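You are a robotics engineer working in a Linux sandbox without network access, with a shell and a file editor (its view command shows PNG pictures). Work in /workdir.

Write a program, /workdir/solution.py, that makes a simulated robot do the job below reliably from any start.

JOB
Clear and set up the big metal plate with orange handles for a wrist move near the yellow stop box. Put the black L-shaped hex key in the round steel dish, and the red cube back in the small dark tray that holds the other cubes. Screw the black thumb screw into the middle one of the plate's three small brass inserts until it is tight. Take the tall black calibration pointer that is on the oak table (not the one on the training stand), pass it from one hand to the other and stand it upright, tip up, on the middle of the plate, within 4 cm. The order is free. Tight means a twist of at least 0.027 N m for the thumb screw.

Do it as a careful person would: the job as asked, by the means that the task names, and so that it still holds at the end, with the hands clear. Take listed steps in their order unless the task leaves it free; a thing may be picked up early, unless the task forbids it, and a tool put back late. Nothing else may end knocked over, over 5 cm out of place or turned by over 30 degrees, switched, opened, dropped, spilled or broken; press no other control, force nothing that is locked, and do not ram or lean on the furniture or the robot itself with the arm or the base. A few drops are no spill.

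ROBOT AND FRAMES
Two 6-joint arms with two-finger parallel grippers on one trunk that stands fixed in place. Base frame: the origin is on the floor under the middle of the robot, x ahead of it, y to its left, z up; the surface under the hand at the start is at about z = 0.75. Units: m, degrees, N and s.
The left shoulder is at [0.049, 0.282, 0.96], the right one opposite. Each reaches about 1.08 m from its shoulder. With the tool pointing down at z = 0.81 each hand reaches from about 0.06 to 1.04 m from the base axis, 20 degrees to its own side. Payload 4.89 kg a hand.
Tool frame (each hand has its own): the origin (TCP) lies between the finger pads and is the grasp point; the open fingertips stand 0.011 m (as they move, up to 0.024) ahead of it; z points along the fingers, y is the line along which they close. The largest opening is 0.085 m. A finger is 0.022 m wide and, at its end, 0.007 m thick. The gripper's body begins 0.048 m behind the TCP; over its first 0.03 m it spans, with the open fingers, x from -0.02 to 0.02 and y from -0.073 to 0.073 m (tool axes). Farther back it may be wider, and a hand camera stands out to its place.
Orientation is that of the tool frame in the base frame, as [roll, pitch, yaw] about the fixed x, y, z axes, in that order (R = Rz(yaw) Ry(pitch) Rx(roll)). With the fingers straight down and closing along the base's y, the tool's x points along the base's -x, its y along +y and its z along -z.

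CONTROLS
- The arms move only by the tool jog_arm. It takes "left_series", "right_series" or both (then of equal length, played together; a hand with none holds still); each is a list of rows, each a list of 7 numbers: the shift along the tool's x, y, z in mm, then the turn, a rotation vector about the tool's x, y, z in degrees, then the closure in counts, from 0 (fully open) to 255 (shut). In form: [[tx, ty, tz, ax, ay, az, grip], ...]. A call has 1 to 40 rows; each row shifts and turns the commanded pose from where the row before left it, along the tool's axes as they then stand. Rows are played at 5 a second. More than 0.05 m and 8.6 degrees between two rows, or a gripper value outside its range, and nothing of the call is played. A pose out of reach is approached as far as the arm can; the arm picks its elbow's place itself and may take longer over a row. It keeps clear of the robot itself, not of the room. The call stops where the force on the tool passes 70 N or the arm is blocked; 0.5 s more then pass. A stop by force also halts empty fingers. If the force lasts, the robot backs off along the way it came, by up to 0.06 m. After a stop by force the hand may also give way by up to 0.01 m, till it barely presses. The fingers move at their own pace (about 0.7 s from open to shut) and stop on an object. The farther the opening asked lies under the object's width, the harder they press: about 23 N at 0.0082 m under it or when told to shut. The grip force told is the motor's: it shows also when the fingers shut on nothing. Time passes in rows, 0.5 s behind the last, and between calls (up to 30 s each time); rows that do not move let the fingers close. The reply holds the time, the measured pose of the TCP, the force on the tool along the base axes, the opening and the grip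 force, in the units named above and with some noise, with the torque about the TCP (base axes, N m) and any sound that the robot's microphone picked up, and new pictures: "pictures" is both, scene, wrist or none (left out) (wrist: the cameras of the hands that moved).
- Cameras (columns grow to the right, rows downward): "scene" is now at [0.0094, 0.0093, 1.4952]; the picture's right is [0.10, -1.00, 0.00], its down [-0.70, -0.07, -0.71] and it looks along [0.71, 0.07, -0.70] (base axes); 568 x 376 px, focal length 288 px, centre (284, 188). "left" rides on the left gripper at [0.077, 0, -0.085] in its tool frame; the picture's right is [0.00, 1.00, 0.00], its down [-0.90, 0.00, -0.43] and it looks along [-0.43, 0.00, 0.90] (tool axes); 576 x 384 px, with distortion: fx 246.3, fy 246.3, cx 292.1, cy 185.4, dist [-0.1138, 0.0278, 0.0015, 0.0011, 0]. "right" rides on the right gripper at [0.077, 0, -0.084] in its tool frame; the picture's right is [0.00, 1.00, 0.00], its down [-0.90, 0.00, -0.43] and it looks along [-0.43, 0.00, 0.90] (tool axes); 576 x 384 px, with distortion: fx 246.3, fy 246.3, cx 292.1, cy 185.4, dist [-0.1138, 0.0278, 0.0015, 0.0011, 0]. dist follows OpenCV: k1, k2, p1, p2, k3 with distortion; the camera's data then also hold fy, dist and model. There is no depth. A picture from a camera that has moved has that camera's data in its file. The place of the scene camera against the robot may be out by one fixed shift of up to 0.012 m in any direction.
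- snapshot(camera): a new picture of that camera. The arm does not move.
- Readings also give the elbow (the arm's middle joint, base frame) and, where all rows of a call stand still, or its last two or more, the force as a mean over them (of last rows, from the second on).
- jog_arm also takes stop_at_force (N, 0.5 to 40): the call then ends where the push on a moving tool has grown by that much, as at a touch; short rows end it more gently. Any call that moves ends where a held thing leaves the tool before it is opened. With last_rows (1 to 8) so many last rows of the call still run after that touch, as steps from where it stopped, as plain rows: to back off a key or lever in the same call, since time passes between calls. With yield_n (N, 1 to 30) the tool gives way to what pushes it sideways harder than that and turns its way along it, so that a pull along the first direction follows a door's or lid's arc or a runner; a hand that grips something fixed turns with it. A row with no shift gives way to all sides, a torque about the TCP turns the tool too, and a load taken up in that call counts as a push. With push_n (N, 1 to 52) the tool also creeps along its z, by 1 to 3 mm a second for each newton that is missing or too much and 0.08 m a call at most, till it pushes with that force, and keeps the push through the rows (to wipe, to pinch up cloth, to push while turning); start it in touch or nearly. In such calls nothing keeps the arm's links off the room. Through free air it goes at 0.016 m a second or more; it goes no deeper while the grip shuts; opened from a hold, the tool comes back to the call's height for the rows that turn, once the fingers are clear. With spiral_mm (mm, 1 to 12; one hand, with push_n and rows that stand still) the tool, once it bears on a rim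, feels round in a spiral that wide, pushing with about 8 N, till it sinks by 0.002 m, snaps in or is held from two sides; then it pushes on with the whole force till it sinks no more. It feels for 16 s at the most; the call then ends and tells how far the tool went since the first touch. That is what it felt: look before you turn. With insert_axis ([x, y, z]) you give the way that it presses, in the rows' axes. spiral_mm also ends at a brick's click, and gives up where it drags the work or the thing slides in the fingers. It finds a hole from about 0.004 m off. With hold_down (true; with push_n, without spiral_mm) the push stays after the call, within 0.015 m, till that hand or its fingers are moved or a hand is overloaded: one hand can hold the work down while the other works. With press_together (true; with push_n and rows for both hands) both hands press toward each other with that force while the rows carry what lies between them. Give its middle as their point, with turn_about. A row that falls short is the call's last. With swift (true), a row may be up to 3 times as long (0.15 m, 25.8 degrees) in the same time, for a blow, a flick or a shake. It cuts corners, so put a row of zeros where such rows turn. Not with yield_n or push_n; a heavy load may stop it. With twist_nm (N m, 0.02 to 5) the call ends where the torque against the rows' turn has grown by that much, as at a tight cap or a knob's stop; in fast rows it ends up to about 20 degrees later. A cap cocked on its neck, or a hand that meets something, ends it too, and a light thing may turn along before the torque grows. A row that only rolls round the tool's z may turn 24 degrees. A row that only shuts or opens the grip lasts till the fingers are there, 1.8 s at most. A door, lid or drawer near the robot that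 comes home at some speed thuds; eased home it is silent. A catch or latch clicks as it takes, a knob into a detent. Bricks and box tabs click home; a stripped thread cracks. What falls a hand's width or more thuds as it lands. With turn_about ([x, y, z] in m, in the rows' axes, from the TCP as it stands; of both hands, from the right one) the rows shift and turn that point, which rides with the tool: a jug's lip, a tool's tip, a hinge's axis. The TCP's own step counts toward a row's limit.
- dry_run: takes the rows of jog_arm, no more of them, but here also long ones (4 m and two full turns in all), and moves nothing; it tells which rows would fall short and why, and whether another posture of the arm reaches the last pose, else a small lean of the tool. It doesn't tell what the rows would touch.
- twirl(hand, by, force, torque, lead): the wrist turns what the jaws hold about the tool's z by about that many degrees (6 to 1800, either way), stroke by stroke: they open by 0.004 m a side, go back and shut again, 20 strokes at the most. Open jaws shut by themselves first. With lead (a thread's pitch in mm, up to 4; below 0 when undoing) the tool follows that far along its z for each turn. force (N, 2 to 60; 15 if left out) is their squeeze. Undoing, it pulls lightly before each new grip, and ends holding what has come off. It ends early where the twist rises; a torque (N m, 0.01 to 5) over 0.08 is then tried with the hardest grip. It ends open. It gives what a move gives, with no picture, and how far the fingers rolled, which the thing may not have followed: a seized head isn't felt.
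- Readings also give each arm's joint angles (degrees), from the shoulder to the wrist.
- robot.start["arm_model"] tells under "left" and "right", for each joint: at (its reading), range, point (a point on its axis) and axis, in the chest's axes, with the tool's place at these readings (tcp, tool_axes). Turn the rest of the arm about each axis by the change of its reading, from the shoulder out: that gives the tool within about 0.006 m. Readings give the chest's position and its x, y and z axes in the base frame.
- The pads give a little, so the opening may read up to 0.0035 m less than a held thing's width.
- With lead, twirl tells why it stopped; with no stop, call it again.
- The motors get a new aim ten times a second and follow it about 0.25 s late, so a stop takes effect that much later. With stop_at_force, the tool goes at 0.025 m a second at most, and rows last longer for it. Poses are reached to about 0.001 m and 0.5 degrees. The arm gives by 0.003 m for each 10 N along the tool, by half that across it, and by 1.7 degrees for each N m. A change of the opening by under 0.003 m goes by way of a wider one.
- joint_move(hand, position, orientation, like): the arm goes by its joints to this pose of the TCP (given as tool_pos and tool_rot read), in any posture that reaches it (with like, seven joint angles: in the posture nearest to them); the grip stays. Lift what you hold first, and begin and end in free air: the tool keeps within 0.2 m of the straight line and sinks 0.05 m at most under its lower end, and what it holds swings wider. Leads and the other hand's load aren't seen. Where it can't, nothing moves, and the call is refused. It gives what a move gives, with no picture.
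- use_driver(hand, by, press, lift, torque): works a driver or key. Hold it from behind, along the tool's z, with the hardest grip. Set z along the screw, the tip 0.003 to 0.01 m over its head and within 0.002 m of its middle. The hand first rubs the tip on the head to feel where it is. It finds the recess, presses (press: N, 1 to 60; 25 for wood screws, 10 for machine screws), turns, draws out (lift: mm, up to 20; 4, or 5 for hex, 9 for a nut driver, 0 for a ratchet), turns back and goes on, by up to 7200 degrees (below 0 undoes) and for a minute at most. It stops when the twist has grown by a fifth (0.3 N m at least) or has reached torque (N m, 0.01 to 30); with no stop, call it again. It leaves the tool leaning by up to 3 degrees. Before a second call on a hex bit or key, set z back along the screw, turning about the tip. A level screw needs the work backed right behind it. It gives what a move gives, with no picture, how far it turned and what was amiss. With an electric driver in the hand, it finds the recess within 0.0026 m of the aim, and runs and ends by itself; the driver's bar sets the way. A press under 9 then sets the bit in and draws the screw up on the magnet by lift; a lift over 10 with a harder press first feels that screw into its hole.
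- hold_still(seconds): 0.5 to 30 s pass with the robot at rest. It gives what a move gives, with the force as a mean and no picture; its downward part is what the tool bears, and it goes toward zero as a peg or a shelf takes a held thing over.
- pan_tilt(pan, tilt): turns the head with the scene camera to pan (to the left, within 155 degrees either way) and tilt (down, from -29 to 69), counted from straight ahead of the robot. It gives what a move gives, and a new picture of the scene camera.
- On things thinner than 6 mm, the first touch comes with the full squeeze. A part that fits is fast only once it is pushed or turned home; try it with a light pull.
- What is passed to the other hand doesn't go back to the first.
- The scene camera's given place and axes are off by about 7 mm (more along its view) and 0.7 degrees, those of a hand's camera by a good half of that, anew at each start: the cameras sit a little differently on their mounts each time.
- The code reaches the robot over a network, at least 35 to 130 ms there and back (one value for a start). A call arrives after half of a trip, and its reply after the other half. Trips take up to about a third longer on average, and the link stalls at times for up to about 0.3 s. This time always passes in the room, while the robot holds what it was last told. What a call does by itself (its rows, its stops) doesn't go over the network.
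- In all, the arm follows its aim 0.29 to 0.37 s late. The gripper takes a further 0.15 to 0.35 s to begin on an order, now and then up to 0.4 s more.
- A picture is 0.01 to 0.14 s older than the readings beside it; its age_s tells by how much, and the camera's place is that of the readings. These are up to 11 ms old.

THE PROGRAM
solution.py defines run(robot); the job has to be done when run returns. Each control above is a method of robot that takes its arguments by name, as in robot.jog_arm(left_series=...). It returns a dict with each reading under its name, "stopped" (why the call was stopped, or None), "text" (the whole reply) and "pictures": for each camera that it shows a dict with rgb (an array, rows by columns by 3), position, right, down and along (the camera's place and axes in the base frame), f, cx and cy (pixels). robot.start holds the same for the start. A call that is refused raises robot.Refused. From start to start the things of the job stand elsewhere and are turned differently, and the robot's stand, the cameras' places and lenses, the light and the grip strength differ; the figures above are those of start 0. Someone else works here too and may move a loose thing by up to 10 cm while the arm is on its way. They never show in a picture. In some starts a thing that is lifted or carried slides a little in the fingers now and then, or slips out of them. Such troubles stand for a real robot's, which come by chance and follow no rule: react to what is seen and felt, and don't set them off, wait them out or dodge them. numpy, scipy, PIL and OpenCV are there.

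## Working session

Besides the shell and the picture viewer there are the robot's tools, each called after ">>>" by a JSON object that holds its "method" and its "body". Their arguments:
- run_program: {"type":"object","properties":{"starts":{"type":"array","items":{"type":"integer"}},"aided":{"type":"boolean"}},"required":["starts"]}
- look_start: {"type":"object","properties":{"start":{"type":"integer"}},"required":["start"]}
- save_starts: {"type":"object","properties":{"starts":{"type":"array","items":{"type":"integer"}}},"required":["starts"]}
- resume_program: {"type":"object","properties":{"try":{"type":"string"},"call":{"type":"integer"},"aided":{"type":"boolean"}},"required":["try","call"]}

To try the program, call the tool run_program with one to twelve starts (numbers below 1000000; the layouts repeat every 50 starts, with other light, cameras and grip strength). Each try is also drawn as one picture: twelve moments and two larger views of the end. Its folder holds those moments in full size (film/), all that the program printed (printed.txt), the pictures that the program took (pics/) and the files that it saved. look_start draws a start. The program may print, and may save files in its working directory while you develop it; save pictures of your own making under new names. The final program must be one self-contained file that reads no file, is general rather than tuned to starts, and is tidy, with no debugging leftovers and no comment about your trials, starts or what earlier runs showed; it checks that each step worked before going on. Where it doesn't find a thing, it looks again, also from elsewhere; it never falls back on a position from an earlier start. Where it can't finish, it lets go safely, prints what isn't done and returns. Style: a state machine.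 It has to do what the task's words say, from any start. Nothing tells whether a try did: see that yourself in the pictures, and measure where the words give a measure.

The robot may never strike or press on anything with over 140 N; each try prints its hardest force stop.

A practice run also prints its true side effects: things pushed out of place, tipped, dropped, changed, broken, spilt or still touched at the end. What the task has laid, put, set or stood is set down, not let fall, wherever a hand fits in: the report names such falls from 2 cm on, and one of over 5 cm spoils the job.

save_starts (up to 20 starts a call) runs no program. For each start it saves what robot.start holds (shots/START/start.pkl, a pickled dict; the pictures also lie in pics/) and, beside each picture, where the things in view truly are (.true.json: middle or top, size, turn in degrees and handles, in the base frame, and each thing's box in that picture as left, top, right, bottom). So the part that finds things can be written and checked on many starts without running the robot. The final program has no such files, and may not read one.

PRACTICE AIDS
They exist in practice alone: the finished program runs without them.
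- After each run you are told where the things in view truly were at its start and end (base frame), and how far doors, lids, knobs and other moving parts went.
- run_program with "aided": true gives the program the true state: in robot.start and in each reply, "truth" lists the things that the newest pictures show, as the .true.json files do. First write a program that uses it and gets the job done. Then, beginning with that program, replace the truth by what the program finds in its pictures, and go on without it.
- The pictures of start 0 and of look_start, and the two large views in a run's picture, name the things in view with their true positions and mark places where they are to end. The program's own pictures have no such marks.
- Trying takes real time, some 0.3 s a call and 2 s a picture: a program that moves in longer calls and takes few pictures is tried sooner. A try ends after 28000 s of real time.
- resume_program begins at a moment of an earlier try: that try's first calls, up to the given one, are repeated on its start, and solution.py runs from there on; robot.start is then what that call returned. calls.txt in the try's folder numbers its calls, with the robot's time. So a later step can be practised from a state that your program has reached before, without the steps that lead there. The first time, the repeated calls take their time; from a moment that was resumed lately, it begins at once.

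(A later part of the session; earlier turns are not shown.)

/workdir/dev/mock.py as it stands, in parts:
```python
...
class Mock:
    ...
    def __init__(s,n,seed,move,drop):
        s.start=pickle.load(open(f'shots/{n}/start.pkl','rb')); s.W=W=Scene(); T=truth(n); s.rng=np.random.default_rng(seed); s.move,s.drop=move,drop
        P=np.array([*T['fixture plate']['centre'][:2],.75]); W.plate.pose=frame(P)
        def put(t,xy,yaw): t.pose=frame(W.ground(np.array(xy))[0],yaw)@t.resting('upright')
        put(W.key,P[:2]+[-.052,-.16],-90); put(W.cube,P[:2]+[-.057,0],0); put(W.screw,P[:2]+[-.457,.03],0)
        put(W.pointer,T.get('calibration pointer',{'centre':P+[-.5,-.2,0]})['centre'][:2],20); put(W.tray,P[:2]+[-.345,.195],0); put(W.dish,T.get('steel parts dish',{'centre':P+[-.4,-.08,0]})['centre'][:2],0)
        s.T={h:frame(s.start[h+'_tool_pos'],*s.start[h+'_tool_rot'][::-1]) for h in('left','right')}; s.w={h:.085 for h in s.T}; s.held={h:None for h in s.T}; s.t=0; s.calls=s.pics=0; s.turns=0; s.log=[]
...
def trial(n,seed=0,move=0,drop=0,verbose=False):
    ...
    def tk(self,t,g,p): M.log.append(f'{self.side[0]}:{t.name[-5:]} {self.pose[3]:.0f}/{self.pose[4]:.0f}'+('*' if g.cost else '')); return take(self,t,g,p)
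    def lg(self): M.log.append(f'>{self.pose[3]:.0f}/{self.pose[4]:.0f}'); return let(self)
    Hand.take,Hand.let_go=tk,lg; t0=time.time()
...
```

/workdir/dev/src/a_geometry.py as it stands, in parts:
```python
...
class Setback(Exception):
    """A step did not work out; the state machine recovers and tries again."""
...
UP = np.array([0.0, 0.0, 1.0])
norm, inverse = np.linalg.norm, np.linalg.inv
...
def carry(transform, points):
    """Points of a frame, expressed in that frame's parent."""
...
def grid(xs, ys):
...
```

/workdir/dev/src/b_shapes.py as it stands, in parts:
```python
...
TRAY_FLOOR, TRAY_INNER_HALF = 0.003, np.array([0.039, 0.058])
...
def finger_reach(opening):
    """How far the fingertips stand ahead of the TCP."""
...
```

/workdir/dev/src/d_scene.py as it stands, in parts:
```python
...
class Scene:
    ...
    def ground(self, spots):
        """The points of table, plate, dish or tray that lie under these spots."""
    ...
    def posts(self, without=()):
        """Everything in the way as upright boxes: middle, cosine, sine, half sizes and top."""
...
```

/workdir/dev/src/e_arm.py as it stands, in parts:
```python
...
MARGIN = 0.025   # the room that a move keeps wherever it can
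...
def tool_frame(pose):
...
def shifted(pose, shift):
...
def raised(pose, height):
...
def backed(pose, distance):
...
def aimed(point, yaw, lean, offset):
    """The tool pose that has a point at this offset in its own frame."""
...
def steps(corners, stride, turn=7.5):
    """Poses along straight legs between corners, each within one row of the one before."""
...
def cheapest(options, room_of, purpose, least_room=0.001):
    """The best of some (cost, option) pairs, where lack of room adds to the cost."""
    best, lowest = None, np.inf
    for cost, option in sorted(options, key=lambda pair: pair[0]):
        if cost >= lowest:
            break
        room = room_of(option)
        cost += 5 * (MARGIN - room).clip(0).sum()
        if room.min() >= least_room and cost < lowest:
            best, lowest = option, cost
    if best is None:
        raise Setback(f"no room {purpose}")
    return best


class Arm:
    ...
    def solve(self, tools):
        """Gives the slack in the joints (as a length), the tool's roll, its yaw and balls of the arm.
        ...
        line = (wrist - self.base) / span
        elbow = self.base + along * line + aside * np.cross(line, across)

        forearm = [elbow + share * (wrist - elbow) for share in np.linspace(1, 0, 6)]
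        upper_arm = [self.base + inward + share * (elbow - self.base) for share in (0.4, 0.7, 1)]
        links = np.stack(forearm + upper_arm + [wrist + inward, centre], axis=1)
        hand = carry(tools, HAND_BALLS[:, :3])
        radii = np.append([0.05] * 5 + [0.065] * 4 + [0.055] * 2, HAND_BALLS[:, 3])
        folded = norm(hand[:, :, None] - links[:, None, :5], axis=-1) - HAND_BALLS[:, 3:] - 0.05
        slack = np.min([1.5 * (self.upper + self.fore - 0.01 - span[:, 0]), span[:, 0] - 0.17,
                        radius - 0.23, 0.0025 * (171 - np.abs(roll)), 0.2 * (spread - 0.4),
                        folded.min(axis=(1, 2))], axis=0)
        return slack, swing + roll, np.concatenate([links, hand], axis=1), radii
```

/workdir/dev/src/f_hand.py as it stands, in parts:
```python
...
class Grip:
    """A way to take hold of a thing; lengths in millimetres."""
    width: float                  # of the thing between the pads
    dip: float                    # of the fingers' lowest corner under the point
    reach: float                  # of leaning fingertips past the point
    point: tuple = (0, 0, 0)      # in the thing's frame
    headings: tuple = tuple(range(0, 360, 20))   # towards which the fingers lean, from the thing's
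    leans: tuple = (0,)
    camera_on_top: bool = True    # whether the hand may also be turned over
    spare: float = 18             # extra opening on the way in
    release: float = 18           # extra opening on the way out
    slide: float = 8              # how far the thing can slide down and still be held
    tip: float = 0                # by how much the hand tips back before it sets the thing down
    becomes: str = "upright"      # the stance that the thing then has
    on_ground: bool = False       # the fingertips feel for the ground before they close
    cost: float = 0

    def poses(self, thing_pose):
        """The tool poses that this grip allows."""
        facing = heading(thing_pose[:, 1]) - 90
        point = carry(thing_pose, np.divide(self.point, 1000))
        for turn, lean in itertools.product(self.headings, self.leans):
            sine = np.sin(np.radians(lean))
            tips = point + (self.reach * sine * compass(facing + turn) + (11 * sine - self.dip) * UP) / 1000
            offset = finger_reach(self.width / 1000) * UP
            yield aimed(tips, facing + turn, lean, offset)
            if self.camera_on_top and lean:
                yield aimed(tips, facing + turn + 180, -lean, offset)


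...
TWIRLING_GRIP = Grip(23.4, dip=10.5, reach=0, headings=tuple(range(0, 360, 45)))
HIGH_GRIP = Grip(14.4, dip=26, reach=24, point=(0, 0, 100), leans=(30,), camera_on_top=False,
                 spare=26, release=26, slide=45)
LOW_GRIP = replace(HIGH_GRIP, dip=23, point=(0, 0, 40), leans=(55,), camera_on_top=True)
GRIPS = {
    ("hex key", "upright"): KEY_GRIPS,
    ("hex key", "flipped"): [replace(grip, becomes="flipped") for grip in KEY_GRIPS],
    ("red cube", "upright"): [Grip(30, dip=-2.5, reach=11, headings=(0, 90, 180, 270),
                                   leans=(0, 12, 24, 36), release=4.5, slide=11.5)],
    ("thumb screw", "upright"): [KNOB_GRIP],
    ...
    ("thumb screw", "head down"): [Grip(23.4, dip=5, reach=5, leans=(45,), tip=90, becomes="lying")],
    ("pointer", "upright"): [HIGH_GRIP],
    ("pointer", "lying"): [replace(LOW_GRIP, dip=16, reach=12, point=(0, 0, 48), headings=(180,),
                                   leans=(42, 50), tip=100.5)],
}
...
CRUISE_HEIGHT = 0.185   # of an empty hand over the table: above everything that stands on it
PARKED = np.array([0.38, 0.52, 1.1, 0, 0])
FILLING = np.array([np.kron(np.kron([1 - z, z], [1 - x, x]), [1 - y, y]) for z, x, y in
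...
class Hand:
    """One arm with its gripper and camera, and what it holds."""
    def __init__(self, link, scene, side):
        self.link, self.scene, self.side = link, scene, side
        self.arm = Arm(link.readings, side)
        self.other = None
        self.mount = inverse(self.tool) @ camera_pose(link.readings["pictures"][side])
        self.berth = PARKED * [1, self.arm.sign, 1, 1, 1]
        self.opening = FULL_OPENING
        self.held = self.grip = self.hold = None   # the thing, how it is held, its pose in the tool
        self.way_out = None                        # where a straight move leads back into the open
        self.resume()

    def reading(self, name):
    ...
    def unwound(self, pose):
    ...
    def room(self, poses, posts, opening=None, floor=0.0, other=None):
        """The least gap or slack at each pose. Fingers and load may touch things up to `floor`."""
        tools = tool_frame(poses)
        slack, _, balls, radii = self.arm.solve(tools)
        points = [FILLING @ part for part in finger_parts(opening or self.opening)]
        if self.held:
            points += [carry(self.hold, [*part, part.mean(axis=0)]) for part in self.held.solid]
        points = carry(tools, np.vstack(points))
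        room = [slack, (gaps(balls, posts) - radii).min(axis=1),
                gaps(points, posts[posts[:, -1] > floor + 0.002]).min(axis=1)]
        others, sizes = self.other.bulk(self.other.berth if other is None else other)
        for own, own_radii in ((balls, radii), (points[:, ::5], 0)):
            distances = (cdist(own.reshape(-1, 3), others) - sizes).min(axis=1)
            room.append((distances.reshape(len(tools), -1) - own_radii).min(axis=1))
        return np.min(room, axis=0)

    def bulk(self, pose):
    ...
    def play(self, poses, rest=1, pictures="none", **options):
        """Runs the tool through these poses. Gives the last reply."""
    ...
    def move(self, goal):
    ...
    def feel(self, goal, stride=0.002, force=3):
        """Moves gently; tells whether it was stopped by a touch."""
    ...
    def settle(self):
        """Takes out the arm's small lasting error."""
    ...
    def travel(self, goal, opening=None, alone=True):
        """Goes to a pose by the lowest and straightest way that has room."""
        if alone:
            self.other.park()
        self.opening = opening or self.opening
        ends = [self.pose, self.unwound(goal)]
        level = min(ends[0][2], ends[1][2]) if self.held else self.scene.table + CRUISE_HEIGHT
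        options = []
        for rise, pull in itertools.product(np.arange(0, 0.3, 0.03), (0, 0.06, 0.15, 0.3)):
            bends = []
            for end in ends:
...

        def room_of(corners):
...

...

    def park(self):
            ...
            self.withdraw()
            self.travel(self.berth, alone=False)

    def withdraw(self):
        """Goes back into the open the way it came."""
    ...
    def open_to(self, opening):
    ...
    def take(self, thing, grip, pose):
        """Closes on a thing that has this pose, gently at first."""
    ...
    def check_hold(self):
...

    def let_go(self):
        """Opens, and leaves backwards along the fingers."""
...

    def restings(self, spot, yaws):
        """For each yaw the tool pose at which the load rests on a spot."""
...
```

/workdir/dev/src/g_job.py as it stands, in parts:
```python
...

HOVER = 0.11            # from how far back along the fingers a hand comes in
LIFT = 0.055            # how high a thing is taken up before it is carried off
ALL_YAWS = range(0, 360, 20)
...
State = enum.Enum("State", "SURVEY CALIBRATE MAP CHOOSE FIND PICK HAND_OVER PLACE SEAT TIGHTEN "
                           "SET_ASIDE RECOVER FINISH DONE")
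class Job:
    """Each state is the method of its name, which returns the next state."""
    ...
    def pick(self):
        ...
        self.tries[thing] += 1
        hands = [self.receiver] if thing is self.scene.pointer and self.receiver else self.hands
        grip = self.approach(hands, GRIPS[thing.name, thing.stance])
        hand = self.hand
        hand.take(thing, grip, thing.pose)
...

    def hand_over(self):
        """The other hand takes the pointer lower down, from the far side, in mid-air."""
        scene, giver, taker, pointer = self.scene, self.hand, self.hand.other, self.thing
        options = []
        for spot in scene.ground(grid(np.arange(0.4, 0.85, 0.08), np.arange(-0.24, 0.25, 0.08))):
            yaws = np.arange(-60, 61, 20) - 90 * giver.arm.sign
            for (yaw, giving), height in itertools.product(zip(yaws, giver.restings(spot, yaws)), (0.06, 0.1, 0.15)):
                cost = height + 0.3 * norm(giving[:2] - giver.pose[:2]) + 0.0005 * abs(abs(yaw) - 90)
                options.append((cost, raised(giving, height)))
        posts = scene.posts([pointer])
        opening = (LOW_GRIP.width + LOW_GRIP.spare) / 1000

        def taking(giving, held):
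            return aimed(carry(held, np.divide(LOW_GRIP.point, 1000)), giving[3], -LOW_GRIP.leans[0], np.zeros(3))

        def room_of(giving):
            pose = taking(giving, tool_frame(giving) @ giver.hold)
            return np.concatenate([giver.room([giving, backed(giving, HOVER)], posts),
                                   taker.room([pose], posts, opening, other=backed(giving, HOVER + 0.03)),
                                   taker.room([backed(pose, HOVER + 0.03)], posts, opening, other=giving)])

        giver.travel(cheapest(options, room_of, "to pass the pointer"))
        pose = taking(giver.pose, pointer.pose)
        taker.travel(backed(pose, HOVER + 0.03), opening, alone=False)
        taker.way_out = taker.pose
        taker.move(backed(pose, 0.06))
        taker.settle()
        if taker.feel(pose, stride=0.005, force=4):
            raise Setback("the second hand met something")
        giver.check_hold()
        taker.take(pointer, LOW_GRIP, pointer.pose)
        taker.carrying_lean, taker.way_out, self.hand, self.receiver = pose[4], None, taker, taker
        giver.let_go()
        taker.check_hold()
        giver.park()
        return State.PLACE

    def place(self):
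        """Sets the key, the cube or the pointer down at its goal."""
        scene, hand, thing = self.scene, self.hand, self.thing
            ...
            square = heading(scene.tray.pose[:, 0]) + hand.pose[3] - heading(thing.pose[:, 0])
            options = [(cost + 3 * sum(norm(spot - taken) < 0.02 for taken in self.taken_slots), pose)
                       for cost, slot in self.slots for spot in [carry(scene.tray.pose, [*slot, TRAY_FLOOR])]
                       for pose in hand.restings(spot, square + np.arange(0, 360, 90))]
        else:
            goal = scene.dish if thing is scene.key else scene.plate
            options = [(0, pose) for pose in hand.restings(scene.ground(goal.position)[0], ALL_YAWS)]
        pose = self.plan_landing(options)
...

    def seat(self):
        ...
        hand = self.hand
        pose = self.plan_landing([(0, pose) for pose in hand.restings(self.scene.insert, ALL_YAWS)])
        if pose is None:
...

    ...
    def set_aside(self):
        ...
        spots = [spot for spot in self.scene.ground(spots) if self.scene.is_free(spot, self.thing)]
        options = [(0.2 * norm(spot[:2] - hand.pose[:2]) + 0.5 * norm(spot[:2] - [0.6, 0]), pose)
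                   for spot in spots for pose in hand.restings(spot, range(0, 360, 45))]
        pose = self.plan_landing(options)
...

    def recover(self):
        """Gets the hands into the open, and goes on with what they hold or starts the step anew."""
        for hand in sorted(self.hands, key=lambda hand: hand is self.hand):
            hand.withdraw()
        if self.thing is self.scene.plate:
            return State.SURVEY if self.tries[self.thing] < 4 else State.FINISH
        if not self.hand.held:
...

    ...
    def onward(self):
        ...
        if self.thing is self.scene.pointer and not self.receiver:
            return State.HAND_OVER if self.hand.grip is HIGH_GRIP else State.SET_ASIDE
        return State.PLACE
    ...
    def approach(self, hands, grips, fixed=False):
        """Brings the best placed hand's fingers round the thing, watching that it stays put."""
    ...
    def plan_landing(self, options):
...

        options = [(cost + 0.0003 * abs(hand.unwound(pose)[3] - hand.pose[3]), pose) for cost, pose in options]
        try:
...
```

```bash
cd /workdir; head -12 runs/010_start0/printed.txt | cut -c1-400
```

```text
[0.55, 0.15] -55 -200 [103, 92, 76, 62, 50, 41, 34, 18, 4, -3, 3, 20, 31, 33, 39, 49, 37, 12, -11, -11]
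    left hand would fall short: row 20 (row 20: joint 6 at its end (1 is at the shoulder); short by 0.001 m and 10.0 degrees; another posture of the arm reaches the last pose)
[0.55, 0.15] -55 140 [115, 111, 106, 101, 94, 87, 79, 71, 62, 54, 47, 40, 36, 35, 37, 43, 52, 64, 60, 39]
    every row is in reach
[0.48, -0.08] -55 -200 [30, 4, -14, -24, -27, -21, -8, 14, 22, 19, 4, -3, 3, 20, 31, 33, 39, 48, 40, 16]
    left hand would fall short: row 4, 5, 6 (row 4: joint 3 at its end (1 is at the shoulder); short by 0.003 m and 5.0 degrees; another posture of the arm reaches the last pose)
[0.48, -0.08] -55 140 [90, 90, 82, 73, 65, 56, 48, 41, 37, 35, 36, 41, 50, 61, 66, 46, 28, 12, -4, -19]
    left hand would fall short: row 20 (row 20: joint 6 at its end (1 is at the shoulder); short by 0.001 m and 3.0 degrees; another posture of the arm reaches the last pose)
[0.55, 0.15] -62 -200 [92, 82, 69, 53, 40, 30, 25, 15, -2, -13, -8, 12, 14, 23, 32, 43, 29, 7, -13, -13]
    left hand would fall short: row 13, 14, 15, 16, 17, 18, 19, 20 (row 13: the arm would meet the robot's body; short by 0.0 m and 4.0 degrees; another posture of the arm reaches the last pose)
[0.55, 0.15] -62 140 [114, 110, 105, 98, 91, 82, 73, 63, 53, 43, 33, 24, 17, 14, 15, 22, 34, 49, 52, 32]
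    every row is in reach
```

```bash
cd /workdir/dev; sed -i 's/- HAND_BALLS\[:, 3:\] - 0.05/- HAND_BALLS[:, 3:] - 0.036/; s/0.2 \* (spread - 0.4)/0.4 * (spread - 0.52)/' src/e_arm.py; sed -i "s/P+\[-.4,-.08,0\]/P+[-.4,-.09,0]/; s/P+\[-.5,-.2,0\]/P+[-.53,-.22,0]/" mock.py
(python3 mock.py 0 10 0 0 > o1.txt &  python3 mock.py 10 20 0 0 > o2.txt; wait); cat o1.txt o2.txt | cut -c1-330; cd ..; python3 dev/tab.py 0 20 | cut -c1-130
```

```text
0 0 t=611 calls=200 pics=42 cpu=12 r:x key 90/0 | >80/0 | l: cube 0/12 | >0/12 | r:inter 80/30 | l:inter 90/-55 | >90/30 | >-140/-55 | l:screw -40/0 | >-40/0 | l:screw -45/0 | All done.
1 1 t=625 calls=202 pics=42 cpu=13 r:x key 90/0 | >80/0 | l: cube -0/12 | >0/12 | l:inter -80/30 | r:inter -90/-55 | >-90/30 | >160/-55 | l:screw -40/0 | >-40/0 | l:screw -45/0 | All done.
2 2 t=609 calls=202 pics=42 cpu=11 r:x key 90/12 | >80/12 | l: cube -0/12 | >0/12 | l:inter -60/30 | r:inter -110/-55 | >-110/30 | >180/-55 | l:screw -40/0 | >-40/0 | l:screw -45/0 | All done.
3 3 t=617 calls=202 pics=42 cpu=10 r:x key 90/0 | >80/0 | l: cube -0/12 | >0/12 | l:inter -60/30 | r:inter -90/-55 | >-90/30 | >160/-55 | l:screw -40/0 | >-40/0 | l:screw -45/0 | All done.
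4 4 t=596 calls=199 pics=42 cpu=9 cal left 4 | r:x key 90/0 | >-60/0 | l: cube 0/0 | >-0/-0 | r:inter 40/30 | l:inter 90/-55 | >90/30 | >80/-55 | l:screw -60/15 | >-100/15 | r:screw 45/0 | All done.
5 5 t=588 calls=197 pics=41 cpu=40 r:x key 90/12 | >80/12 | l: cube -0/12 | >-0/12 | l:inter -20/30 | r:inter -90/-55 | >-90/30 | PLACE: no room for the right arm to travel | PLACE: no room for the right arm to travel | PLACE: no room for the right arm to travel | PLACE: no room for the right arm to travel | PLACE: no room for t
6 6 t=603 calls=197 pics=42 cpu=14 r:x key 90/12 | >80/12 | l: cube 0/24 | >-0/24 | l:inter -40/30 | r:inter -90/-55 | >-90/30 | >160/-55 | r:screw -20/-15 | >-40/-15 | r:screw 45/0 | FIND: no room for the right arm to travel | FIND: no room for the right arm to travel | FIND: no room for the right arm to travel | FIND: no room 
7 7 t=607 calls=201 pics=42 cpu=10 r:x key 90/0 | >80/0 | l: cube -0/12 | >-0/12 | r:inter 60/30 | l:inter 90/-55 | >90/30 | >-160/-55 | l:screw -80/15 | >-80/15 | l:screw -45/0 | All done.
8 8 t=583 calls=198 pics=41 cpu=37 r:x key 90/0 | >20/0 | l: cube -0/0 | >-0/-0 | l:inter -60/30 | r:inter -90/-55 | >-90/30 | PLACE: no room for the right arm to travel | PLACE: no room for the right arm to travel | PLACE: no room for the right arm to travel | PLACE: no room for the right arm to travel | PLACE: no room for the 
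9 9 t=621 calls=202 pics=42 cpu=9 r:x key 90/0 | >80/0 | l: cube 0/12 | >0/12 | r:inter 100/30 | l:inter 90/-55 | >90/30 | >-140/-55 | l:screw -40/0 | >-40/0 | l:screw -45/0 | All done.
10 10 t=595 calls=199 pics=41 cpu=44 r:x key 90/0 | >80/0 | l: cube 0/0 | >0/-0 | l:inter -60/30 | r:inter -90/-55 | >-90/30 | PLACE: no room for the right arm to travel | PLACE: no room for the right arm to travel | PLACE: no room for the right arm to travel | PLACE: no room for the right arm to travel | PLACE: no room for the 
11 11 t=1031 calls=492 pics=103 cpu=20 r:x key 90/0 | >90/0 | r:x key 90/-0 | >90/0 | r:x key 90/0 | >90/-0 | r:x key 90/0 | >90/-0 | r:x key 90/0 | >90/0 | r:x key 90/-0 | >90/0 | r:x key 90/0 | >90/-0 | r:x key 90/0 | >90/0 | r:x key 90/0 | >90/0 | r:x key 90/0 | >90/0 | r:x key 90/0 | >90/0 | r:x key 90/0 | >90/-0 | r:x key 9
12 12 t=595 calls=201 pics=42 cpu=8 r:x key 90/12 | >80/12 | l: cube -0/12 | >0/12 | l:inter -40/30 | r:inter -110/-55 | >-110/30 | >-140/-55 | l:screw -40/0 | >-40/0 | l:screw -45/0 | All done.
13 13 t=592 calls=199 pics=41 cpu=41 r:x key 90/0 | >80/0 | l: cube 0/0 | >-0/-0 | l:inter -40/30 | r:inter -90/-55 | >-90/30 | PLACE: no room for the right arm to travel | PLACE: no room for the right arm to travel | PLACE: no room for the right arm to travel | PLACE: no room for the right arm to travel | PLACE: no room for the
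14 14 t=598 calls=199 pics=41 cpu=37 r:x key 90/0 | >80/0 | l: cube 0/0 | >-0/-0 | l:inter -40/30 | r:inter -90/-55 | >-90/30 | PLACE: no room for the right arm to travel | PLACE: no room for the right arm to travel | PLACE: no room for the right arm to travel | PLACE: no room for the right arm to travel | PLACE: no room for the
15 15 t=607 calls=201 pics=42 cpu=9 r:x key 90/0 | >-20/0 | l: cube 0/12 | >-0/12 | r:inter 80/30 | l:inter 90/-55 | >90/30 | >-160/-55 | l:screw -80/15 | >-80/15 | l:screw -45/0 | All done.
16 16 t=603 calls=197 pics=42 cpu=11 r:x key 90/12 | >80/12 | l: cube 0/24 | >0/24 | l:inter -60/30 | r:inter -90/-55 | >-90/30 | >160/-55 | r:screw -20/-15 | >-40/-15 | r:screw 45/0 | FIND: no room for the right arm to travel | FIND: no room for the right arm to travel | FIND: no room for the right arm to travel | FIND: no room
17 17 t=612 calls=200 pics=42 cpu=9 r:x key 90/0 | >80/0 | l: cube 0/12 | >0/12 | l:inter -40/30 | r:inter -90/-55 | >-90/30 | >160/-55 | l:screw -40/0 | >-40/0 | l:screw -45/0 | All done.
18 18 t=594 calls=201 pics=42 cpu=6 r:x key 90/12 | >80/12 | l: cube -0/12 | >-0/12 | l:inter -60/30 | r:inter -90/-55 | >-90/30 | >-140/-55 | l:screw -40/0 | >-40/-0 | l:screw -45/0 | All done.
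19 19 t=605 calls=202 pics=42 cpu=8 r:x key 90/12 | >80/12 | l: cube 0/12 | >-0/12 | r:inter 60/30 | l:inter 90/-55 | >90/30 | >-160/-55 | l:screw -40/0 | >-40/0 | l:screw -45/0 | All done.
0 [0.907, 0.04] dish ([-0.396, -0.085], -87) ptr ([-0.526, -0.201], -130) scr ([-0.457, 0.03], -90) head [5.6, 44.7] [288.4, 246.3
1 [0.907, 0.04] dish ([-0.444, -0.165], -84) ptr ([-0.59, -0.101], -116) scr ([-0.457, 0.03], -90) head [-5.0, 53.3] [211.7, 246.3
2 [0.957, 0.09] dish ([-0.378, -0.413], 34) ptr ([-0.481, -0.097], 24) scr ([-0.457, 0.03], -90) head [0.8, 47.9] [221.4, 246.3, 2
3 [0.907, 0.04] dish ([-0.412, -0.303], -34) ptr ([-0.552, -0.072], -41) scr ([-0.457, 0.03], -90) head [4.6, 49.5] [282.0, 246.3,
4 [0.857, -0.01] dish ([-0.514, -0.358], -25) ptr ([-0.403, -0.138], 32) scr ([-0.457, 0.03], -90) head [2.1, 48.1] [221.1, 246.3,
5 [0.957, 0.09] dish ([-0.581, -0.219], -46) ptr ([-0.437, 0.098], 87) scr ([-0.457, 0.03], -90) head [7.6, 51.6] [263.1, 246.3, 2
6 [0.957, -0.01] dish ([-0.554, -0.337], 61) ptr ([-0.56, 0.03], -125) scr ([-0.457, 0.03], -90) head [-1.7, 54.3] [237.8, 246.3, 
7 [0.907, -0.01] dish ([-0.521, -0.342], -4) ptr ([-0.575, -0.058], -130) scr ([-0.457, 0.03], -90) head [-12.3, 47.2] [287.7, 246
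8 [0.857, 0.09] dish ([-0.538, -0.346], 179) ptr ([-0.425, -0.128], 138) scr ([-0.457, 0.03], -90) head [6.9, 56.4] [289.2, 246.3,
9 [0.907, 0.04] dish ([-0.416, -0.252], 119) ptr ([-0.612, -0.165], 21) scr ([-0.457, 0.03], -90) head [-6.0, 55.3] [290.7, 246.3,
10 [0.907, 0.09] dish ([-0.552, -0.333], 105) ptr ([-0.555, 0.015], 13) scr ([-0.457, 0.03], -90) head [3.6, 53.7] [258.9, 246.3, 
11 [0.857, 0.04] dish None ptr ([-0.389, -0.068], -18) scr ([-0.457, 0.03], -90) head [-4.7, 54.8] [225.9, 246.3, 246.3] [0.5907, 
12 [0.957, 0.04] dish ([-0.477, -0.405], 31) ptr ([-0.512, -0.031], -69) scr ([-0.457, 0.03], -90) head [-6.2, 52.4] [287.9, 246.3
13 [0.907, 0.09] dish ([-0.419, -0.362], 148) ptr ([-0.491, -0.04], -23) scr ([-0.457, 0.03], -90) head [0.1, 54.8] [227.4, 246.3,
14 [0.907, 0.09] dish ([-0.537, -0.274], -38) ptr ([-0.535, -0.005], 55) scr ([-0.457, 0.03], -90) head [-0.7, 51.2] [214.5, 246.3
15 [0.907, -0.01] dish ([-0.565, -0.32], 152) ptr ([-0.556, -0.147], 119) scr ([-0.457, 0.03], -90) head [-13.0, 43.5] [248.2, 246
16 [0.957, -0.01] dish ([-0.435, -0.463], 12) ptr ([-0.553, -0.001], -129) scr ([-0.457, 0.03], -90) head [-4.7, 51.5] [287.2, 246
17 [0.907, 0.04] dish None ptr ([-0.475, 0.117], 78) scr None head [5.9, 53.0] [221.1, 246.3, 246.3] [0.6132, 0.2775, 1.141] [0.54
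18 [0.957, 0.04] dish ([-0.443, -0.378], 178) ptr ([-0.62, -0.026], -96) scr ([-0.457, 0.03], -90) head [7.0, 42.7] [231.5, 246.3,
19 [0.957, 0.04] dish ([-0.446, -0.413], 118) ptr ([-0.547, -0.233], 31) scr ([-0.457, 0.03], -90) head [5.4, 52.8] [265.2, 246.3,
{'hex key', 'parts dish_top', 'thumb screw', 'blue practice cube', 'calibration pointer', 'cube tray_top', 'steel parts dish', 'bl
```

```bash
cd /workdir/dev; cat > t1.py <<'EOF'
from mock import *
import mock,builtins
tr=Hand.travel
def t2(self,goal,*a,**k):
    try: return tr(self,goal,*a,**k)
    except Setback:
        g=self.unwound(goal); builtins.print(self.side,self.pose,g); P=steps([self.pose,g],.03); sl,yaw,b,r=self.arm.solve(tool_frame(P)); builtins.print((sl*1000).round(),'\n',yaw.round(),'\n',(self.room(P,self.scene.posts([self.held]))*1000).round()); sys.exit()
Hand.travel=t2
pl=Job.plan_landing
def p2(self,options):
    if self.thing is self.scene.pointer:
        h=self.hand; posts=self.scene.posts([self.thing])
        builtins.print([(int(h.unwound(p)[3]),int(1000*h.room([p],posts,.04,.782)[0])) for c,p in options])
    return pl(self,options)
Job.plan_landing=p2
trial(int(sys.argv[1]))
EOF
for i in 5 8 6 0; do python3 t1.py $i | cut -c1-250; done
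```

```text
[(0, -505), (20, -538), (39, -535), (60, -497), (80, -423), (100, -318), (120, -201), (140, -109), (160, -41), (180, 11), (200, -18), (-140, 5), (-120, 14), (-100, -21), (-80, -100), (-60, -219), (-39, -341), (-20, -439)]
right [  0.56   0.16   0.85 -90.   -55.  ] [  0.957   0.09    0.877 180.    -55.   ]
[  39.   26.   21.   26.   38.   55.   51.   -7.  -60. -110. -154. -194. -229. -259. -284. -303. -317. -325. -328. -325. -317. -303. -284. -259. -230. -196. -160. -124.
  -91.  -65.  -44.  -26.  -11.    2.   13.   19.] 
 [-93. -81. -67. -54. -42. -31. -22. -14.  -7.  -1.   5.  10.  16.  21.  25.  30.  35.  40.  45.  50.  55.  61.  67.  74.  82.  92. 103. 115. 128. 142. 154. 164. 173.
 180. 186. 191.] 
 [  32.   26.   21.   26.   38.   47.   42.   -7.  -60. -110. -154. -194. -229. -259. -284. -303. -317. -325. -328. -325. -317. -303. -284. -259. -230. -196. -160. -124.
  -91.  -65.  -44.  -26.  -11.    2.   13.   19.]
5 0 t=231 calls=117 pics=29 cpu=9 r:x key 90/12 | >80/12 | l: cube -0/12 | >-0/12 | l:inter -20/30 | r:inter -90/-55 | >-90/30
[(0, -369), (19, -406), (39, -409), (60, -376), (80, -308), (100, -208), (120, -91), (140, 6), (160, 22), (180, 12), (200, -14), (-139, 4), (-119, 9), (-100, -3), (-79, -9), (-59, -75), (-39, -198), (-20, -299)]
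right [  0.4    0.     0.85 -90.   -55.  ] [  0.857   0.09    0.877 160.    -55.   ]
[  24.   22.   27.   38.   53.   70.   88.  107.  124.  140.  107.   61.   19.  -18.  -50.  -78. -100. -118. -131. -138. -140. -137. -129. -116.  -97.  -75.  -48.  -20.
    8.   22.   29.   44.   54.   60.] 
 [-87. -74. -62. -50. -40. -31. -23. -16.  -9.  -3.   3.   8.  13.  18.  23.  28.  33.  38.  43.  48.  53.  58.  64.  71.  78.  87.  96. 107. 119. 132. 145. 157. 167.
 176.] 
 [  24.   22.   27.   38.   13.   12.   31.   31.   32.   36.   37.   38.   19.  -18.  -50.  -78. -100. -118. -131. -138. -140. -137. -129. -116.  -97.  -75.  -48.  -20.
    8.   20.   22.   23.   24.   25.]
8 0 t=222 calls=116 pics=29 cpu=8 r:x key 90/0 | >20/0 | l: cube -0/0 | >-0/-0 | l:inter -60/30 | r:inter -90/-55 | >-90/30
[(0, -449), (20, -472), (39, -460), (60, -413), (79, -331), (100, -221), (120, -107), (140, -23), (160, 27), (180, 8), (-159, -16), (-140, 6), (-120, 19), (-99, 26), (-79, -60), (-60, -185), (-39, -301), (-19, -391)]
right [ 0.415 -0.341  0.957 52.507  0.   ] [0.657 0.187 0.953 2.614 0.   ]
[108. 109. 110. 112. 114. 114. 114. 114. 114. 114. 114. 114. 114. 114. 114. 114. 114. 114.  84.  45.] 
 [50. 48. 45. 43. 40. 38. 35. 33. 30. 28. 25. 23. 20. 18. 15. 13. 10.  8.  5.  3.] 
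 [84. 90. 92. 93. 93. 88. 82. 75. 66. 56. 44. 32. 19. 11. 25. 17.  7. -4.  2. 12.]
6 0 t=587 calls=190 pics=39 cpu=10 r:x key 90/12 | >80/12 | l: cube 0/24 | >-0/24 | l:inter -40/30 | r:inter -90/-55 | >-90/30 | >160/-55 | r:screw -20/-15 | >-40/-15 | r:screw 45/0
[(0, -362), (20, -306), (40, -218), (60, -103), (80, 22), (100, -7), (120, -40), (140, -21), (160, -42), (-179, -19), (-159, 27), (-140, 31), (-120, -18), (-100, -132), (-80, -243), (-60, -325), (-40, -372), (-20, -384)]
0 0 t=611 calls=200 pics=42 cpu=11 r:x key 90/0 | >80/0 | l: cube 0/12 | >0/12 | r:inter 80/30 | l:inter 90/-55 | >90/30 | >-140/-55 | l:screw -40/0 | >-40/0 | l:screw -45/0 | All done.
```

```bash
cd /workdir/dev; python3 - <<'EOF'
p='src/f_hand.py'; s=open(p).read()
s=s.replace('''    camera_on_top: bool = True    # whether the hand may also be turned over
''','''    sides: tuple = (1, -1)        # the camera is under the hand (1) or on top of it (-1)
''').replace('''            offset = finger_reach(self.width / 1000) * UP
            yield aimed(tips, facing + turn, lean, offset)
            if self.camera_on_top and lean:
                yield aimed(tips, facing + turn + 180, -lean, offset)
''','''            for side in self.sides if lean else [1]:
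                yield aimed(tips, facing + turn + 90 * (1 - side), side * lean,
                            finger_reach(self.width / 1000) * UP)
''').replace('''leans=(30,), camera_on_top=False,
                 spare=26, release=26, slide=45)
LOW_GRIP = replace(HIGH_GRIP, dip=23, point=(0, 0, 40), leans=(55,), camera_on_top=True)''','''leans=(30,), sides=(1,), spare=26,
                 release=26, slide=45)
LOW_GRIP = replace(HIGH_GRIP, dip=23, point=(0, 0, 40), leans=(55,), sides=(-1,),
                   headings=tuple(range(0, 360, 10)))''').replace('''[HIGH_GRIP],''','''[LOW_GRIP, replace(HIGH_GRIP, cost=1)],''').replace('''leans=(42, 50), tip=100.5)],''','''leans=(45,), sides=(1, -1), tip=100.5)],''')
s=s.replace('''        self.way_out = None                        # where a straight move leads back into the open
''','''        self.way_out = None                        # where a straight move leads back into the open
        self.goal, self.shunned = None, []         # where it last went, and where that led to trouble
''').replace('''        return np.min(room, axis=0)
''','''        for place in self.shunned:
            apart = (norm(tools[:, :3, 3] - place[:3, 3], axis=1)
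                     + 0.05 * norm(tools[:, :3, :3] - place[:3, :3], axis=(1, 2)))
            room.append(np.where(apart < 0.015, 0.005, np.inf))
        return np.min(room, axis=0)
''').replace('''        self.opening = opening or self.opening
        ends =''','''        self.opening, self.goal = opening or self.opening, goal
        ends =''').replace('''            self.travel(self.berth, alone=False)
''','''            self.travel(self.berth, alone=False)
            self.goal = None
''')
open(p,'w').write(s)
p='src/e_arm.py'; s=open(p).read()
s=s.replace("cost += 5 * (MARGIN","cost += 10 * (MARGIN")
open(p,'w').write(s)
p='src/g_job.py'; s=open(p).read()
a=s.index("    def hand_over(self):"); b=s.index("    def place(self):")
s=s[:a]+'''    def hand_over(self):
        """The other hand takes the pointer higher up, from the far side, in mid-air."""
        scene, giver, taker, pointer = self.scene, self.hand, self.hand.other, self.thing
        side = np.sign(giver.carrying_lean)
        grip = replace(HIGH_GRIP, point=np.add(giver.grip.point, (0, 0, 60)))
        opening, posts = (grip.width + grip.spare) / 1000, scene.posts([pointer])
        spots = scene.ground(grid(np.arange(0.4, 0.85, 0.08), np.arange(-0.24, 0.25, 0.08)))
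        options = [(height + 0.3 * norm(spot[:2] - giver.pose[:2]) + 0.0005 * abs(turn),
                    raised(giver.resting(spot, turn - 90 * giver.arm.sign * side), height))
                   for spot in spots for turn in range(-60, 61, 20) for height in (0.05, 0.09, 0.14)]

        def taking(giving):
            point = carry(tool_frame(giving) @ giver.hold, grip.point / 1000)
            return aimed(point, giving[3] + 90 * (1 + side), grip.leans[0], np.zeros(3))

        def room_of(giving):
            pose, left_off = taking(giving), backed(giving, APART)
            return np.concatenate([giver.room([giving, left_off], posts),
                                   taker.room([pose], posts, opening, other=left_off),
                                   taker.room([backed(pose, APART)], posts, opening, other=giving)])

        giver.travel(cheapest(options, room_of, "to pass the pointer"))
        giver.settle()
        pose = taking(giver.pose)
        taker.travel(backed(pose, APART), opening, alone=False)
        taker.way_out = taker.pose
        taker.move(backed(pose, 0.07))
        taker.settle()
        if taker.feel(pose, stride=0.005, force=4):
            raise Setback("the second hand met something")
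        taker.take(pointer, grip, pointer.pose)
        taker.carrying_lean, taker.way_out, self.hand = pose[4], None, taker
        giver.let_go(APART)
        taker.check_hold()
        self.receiver = taker
        giver.park()
        return State.PLACE

'''+s[b:]
s=s.replace('''LIFT = 0.055 ''','''APART = 0.14            # and from how far back one hand comes up to the other
LIFT = 0.055 ''')
s=s.replace('''        hands = [self.receiver] if thing is self.scene.pointer and self.receiver else self.hands
        grip = self.approach(hands, GRIPS[thing.name, thing.stance])
''','''        hands, grips = self.hands, GRIPS[thing.name, thing.stance]
        if thing is self.scene.pointer and self.receiver:
            hands, grips = [self.receiver], [HIGH_GRIP] if thing.stance == "upright" else grips
        grip = self.approach(hands, grips)
''')
s=s.replace("return State.HAND_OVER if self.hand.grip is HIGH_GRIP else State.SET_ASIDE","return State.HAND_OVER if self.hand.grip.point[2] < 60 else State.SET_ASIDE")
s=s.replace('''            options = [(cost + 3 * sum(norm(spot - taken) < 0.02 for taken in self.taken_slots), pose)
                       for cost, slot in self.slots for spot in [carry(scene.tray.pose, [*slot, TRAY_FLOOR])]
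                       for pose in hand.restings(spot, square + np.arange(0, 360, 90))]''','''            options = [(cost + 3 * sum(norm(spot - taken) < 0.02 for taken in self.taken_slots), hand.resting(spot, square + turn))
                       for cost, slot in self.slots for spot in [carry(scene.tray.pose, [*slot, TRAY_FLOOR])]
                       for turn in range(0, 360, 90)]''')
s=s.replace("[(0, pose) for pose in hand.restings(scene.ground(goal.position)[0], ALL_YAWS)]","[(0, hand.resting(scene.ground(goal.position)[0], yaw)) for yaw in ALL_YAWS]")
s=s.replace("[(0, pose) for pose in hand.restings(self.scene.insert, ALL_YAWS)]","[(0, hand.resting(self.scene.insert, yaw)) for yaw in ALL_YAWS]")
s=s.replace('''norm(spot[:2] - [0.6, 0]), pose)
                   for spot in spots for pose in hand.restings(spot, range(0, 360, 45))]''','''norm(spot[:2] - [0.6, 0]), hand.resting(spot, yaw))
                   for spot in spots for yaw in range(0, 360, 45)]''')
s=s.replace('''        for hand in sorted(self.hands, key=lambda hand: hand is self.hand):
            hand.withdraw()
''','''        for hand in sorted(self.hands, key=lambda hand: hand is self.hand):
            hand.shunned += [] if hand.goal is None else [tool_frame(hand.goal)]
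            hand.withdraw()
''').replace("cost + 0.0003 * abs(hand.unwound(pose)[3] - hand.pose[3])","cost + 0.0006 * abs(hand.unwound(pose)[3] - hand.pose[3])")
open(p,'w').write(s)
p='src/f_hand.py'; s=open(p).read()
a=s.index("    def let_go(self):")
s=s[:a]+'''    def let_go(self, distance=HOVER):
        """Opens, and leaves backwards along the fingers."""
        self.held = None
        self.open_to((self.grip.width + self.grip.release) / 1000)
        self.way_out = backed(self.pose, distance)
        self.play(steps([self.pose, backed(self.pose, 0.03)], 0.01), rest=0)
        self.withdraw()

    def resting(self, spot, yaw):
        """The tool pose at which the load rests on a spot."""
        pose = np.array([0, 0, 0, yaw, self.carrying_lean])
        placed = tool_frame(pose) @ self.hold
        lowest = carry(placed, np.vstack(self.held.solid))[:, 2].min()
        return shifted(pose, spot - [*carry(placed, self.held.middle)[:2], lowest])
'''
s=s.replace('''PARKED = np''','''HOVER = 0.11            # from how far back along the fingers a hand comes in
PARKED = np''').replace('''        self.way_out = None       ''','''        self.carrying_lean = 0                     # the lean at which it can be set down
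        self.way_out = None       ''')
open(p,'w').write(s)
p='src/g_job.py'; s=open(p).read()
s=s.replace('''HOVER = 0.11            # from how far back along the fingers a hand comes in
APART = 0.14            # and from how far back''','''APART = 0.14            # from how far back''')
open(p,'w').write(s)
s=open('mock.py').read()
s=s.replace("def lg(self): M.log.append(f'>{self.pose[3]:.0f}/{self.pose[4]:.0f}'); return let(self)","def lg(self,*a): M.log.append(f'>{self.pose[3]:.0f}/{self.pose[4]:.0f}'); return let(self,*a)").replace("P+[-.4,-.09,0]","P+[-.43,-.33,0]")
open('mock.py','w').write(s)
EOF
(python3 mock.py 0 10 0 0 > o1.txt &  python3 mock.py 10 20 0 0 > o2.txt; wait); cat o1.txt o2.txt | cut -c1-300
```

```text
0 0 t=605 calls=199 pics=42 cpu=14 r:x key 90/0 | >80/0 | l: cube 0/12 | >0/12 | r:inter -50/-55 | l:inter -90/30 | >-90/-55 | >-80/30 | l:screw -40/0 | >-40/0 | l:screw -45/0 | All done.
1 1 t=611 calls=201 pics=42 cpu=18 r:x key 90/0 | >80/0 | l: cube -0/12 | >0/12 | l:inter 60/-55 | r:inter 70/30 | >70/-55 | >60/30 | l:screw -40/0 | >-40/-0 | l:screw -45/0 | All done.
2 2 t=1012 calls=482 pics=98 cpu=23 r:x key -0/12* | >0/12 | r:x key 90/-0 | >80/0 | l: cube -0/12 | >0/12 | l:inter -10/-55 | r:inter 70/30 | >70/-55 | >90/30 | r:inter 40/30 | >45/30 | r:inter 45/30 | >45/30 | r:inter 45/30 | >45/30 | r:inter 45/30 | >45/30 | r:inter 45/30 | >45/30 | r:inter 45/30
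3 3 t=610 calls=201 pics=42 cpu=17 r:x key 90/0 | >80/0 | l: cube -0/12 | >0/12 | r:inter -10/-55 | l:inter -70/30 | >-70/-55 | >-80/30 | l:screw -40/0 | >-40/0 | l:screw -45/0 | All done.
4 4 t=602 calls=199 pics=42 cpu=16 cal left 4 | r:x key 90/0 | >-60/0 | l: cube 0/0 | >0/-0 | r:inter 30/-55 | l:inter -70/30 | >-70/-55 | >-80/30 | l:screw -60/15 | >-100/15 | r:screw 45/0 | All done.
5 5 t=1024 calls=480 pics=98 cpu=23 r:x key 0/12* | >0/12 | r:x key 90/12 | >80/12 | l: cube -0/12 | >-0/12 | l:inter 110/-55 | r:inter 130/30 | >130/-55 | >135/30 | r:inter 45/30 | >45/30 | r:inter 45/30 | >45/30 | r:inter 45/30 | >45/30 | r:inter 45/30 | >45/30 | r:inter 45/30 | >45/30 | r:inter 4
6 6 t=592 calls=197 pics=42 cpu=12 r:x key 90/12 | >80/12 | l: cube 0/24 | >-0/24 | l:inter 70/-55 | r:inter 70/30 | >70/-55 | >40/30 | r:screw 60/30 | >20/30 | r:screw 45/0 | All done.
7 7 t=597 calls=200 pics=42 cpu=15 r:x key 90/0 | >80/0 | l: cube -0/12 | >-0/12 | r:inter -0/-55 | l:inter -70/30 | >-70/-55 | >-60/30 | l:screw -100/15 | >-100/15 | l:screw -45/0 | All done.
8 8 t=599 calls=200 pics=42 cpu=15 r:x key 90/0 | >20/0 | l: cube -0/0 | >-0/-0 | l:inter 30/-55 | r:inter 90/30 | >90/-55 | >80/30 | l:screw -40/0 | >-40/0 | l:screw -45/0 | All done.
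9 9 t=610 calls=201 pics=42 cpu=14 r:x key 90/0 | >80/0 | l: cube 0/12 | >0/12 | r:inter -70/-55 | l:inter -70/30 | >-70/-55 | >-80/30 | l:screw -40/0 | >-40/0 | l:screw -45/0 | All done.
10 10 t=605 calls=201 pics=42 cpu=19 r:x key 90/0 | >80/0 | l: cube 0/0 | >0/-0 | l:inter 80/-55 | r:inter 70/30 | >70/-55 | >40/30 | l:screw -40/0 | >-40/-0 | l:screw -45/0 | All done.
11 11 t=600 calls=200 pics=42 cpu=21 r:x key 90/0 | >80/0 | l: cube 0/0 | >0/-0 | l:inter 50/-55 | r:inter 90/30 | >90/-55 | >80/30 | l:screw -40/0 | >-40/0 | r:screw 45/0 | All done.
12 12 t=603 calls=201 pics=42 cpu=17 r:x key 90/12 | >80/12 | l: cube -0/12 | >0/12 | l:inter -30/-55 | r:inter 110/30 | >110/-55 | >20/30 | l:screw -40/15 | >-40/15 | l:screw -45/0 | All done.
13 13 t=606 calls=201 pics=42 cpu=17 r:x key 90/0 | >80/0 | l: cube 0/0 | >-0/-0 | r:inter -100/-55 | l:inter -90/30 | >-90/-55 | >-80/30 | l:screw -40/0 | >-40/0 | l:screw -45/0 | All done.
14 14 t=607 calls=201 pics=42 cpu=17 r:x key 90/0 | >80/0 | l: cube 0/0 | >-0/-0 | l:inter -10/-55 | r:inter 70/30 | >70/-55 | >40/30 | l:screw -40/0 | >-40/-0 | l:screw -45/0 | All done.
15 15 t=596 calls=200 pics=42 cpu=14 r:x key 90/0 | >-20/0 | l: cube 0/12 | >-0/12 | r:inter 20/-55 | l:inter -70/30 | >-70/-55 | >-60/30 | l:screw -100/15 | >-100/15 | l:screw -45/0 | All done.
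16 16 t=592 calls=196 pics=42 cpu=10 r:x key 90/12 | >80/12 | l: cube 0/24 | >0/24 | l:inter 100/-55 | r:inter 70/30 | >70/-55 | >40/30 | r:screw 60/30 | >20/30 | r:screw 45/0 | All done.
17 17 t=609 calls=201 pics=42 cpu=16 r:x key 90/0 | >80/0 | l: cube 0/12 | >0/12 | l:inter 80/-55 | r:inter 90/30 | >90/-55 | >60/30 | l:screw -40/0 | >-40/0 | l:screw -45/0 | All done.
18 18 t=598 calls=201 pics=42 cpu=13 r:x key 90/12 | >80/12 | l: cube -0/12 | >-0/12 | l:inter 40/-55 | r:inter 70/30 | >70/-55 | >20/30 | l:screw -40/15 | >-40/15 | l:screw -45/0 | All done.
19 19 t=597 calls=201 pics=42 cpu=14 r:x key 90/12 | >80/12 | l: cube 0/12 | >-0/12 | r:inter 30/-55 | l:inter -70/30 | >-70/-55 | >-40/30 | l:screw -40/15 | >-40/15 | l:screw -45/0 | All done.
```

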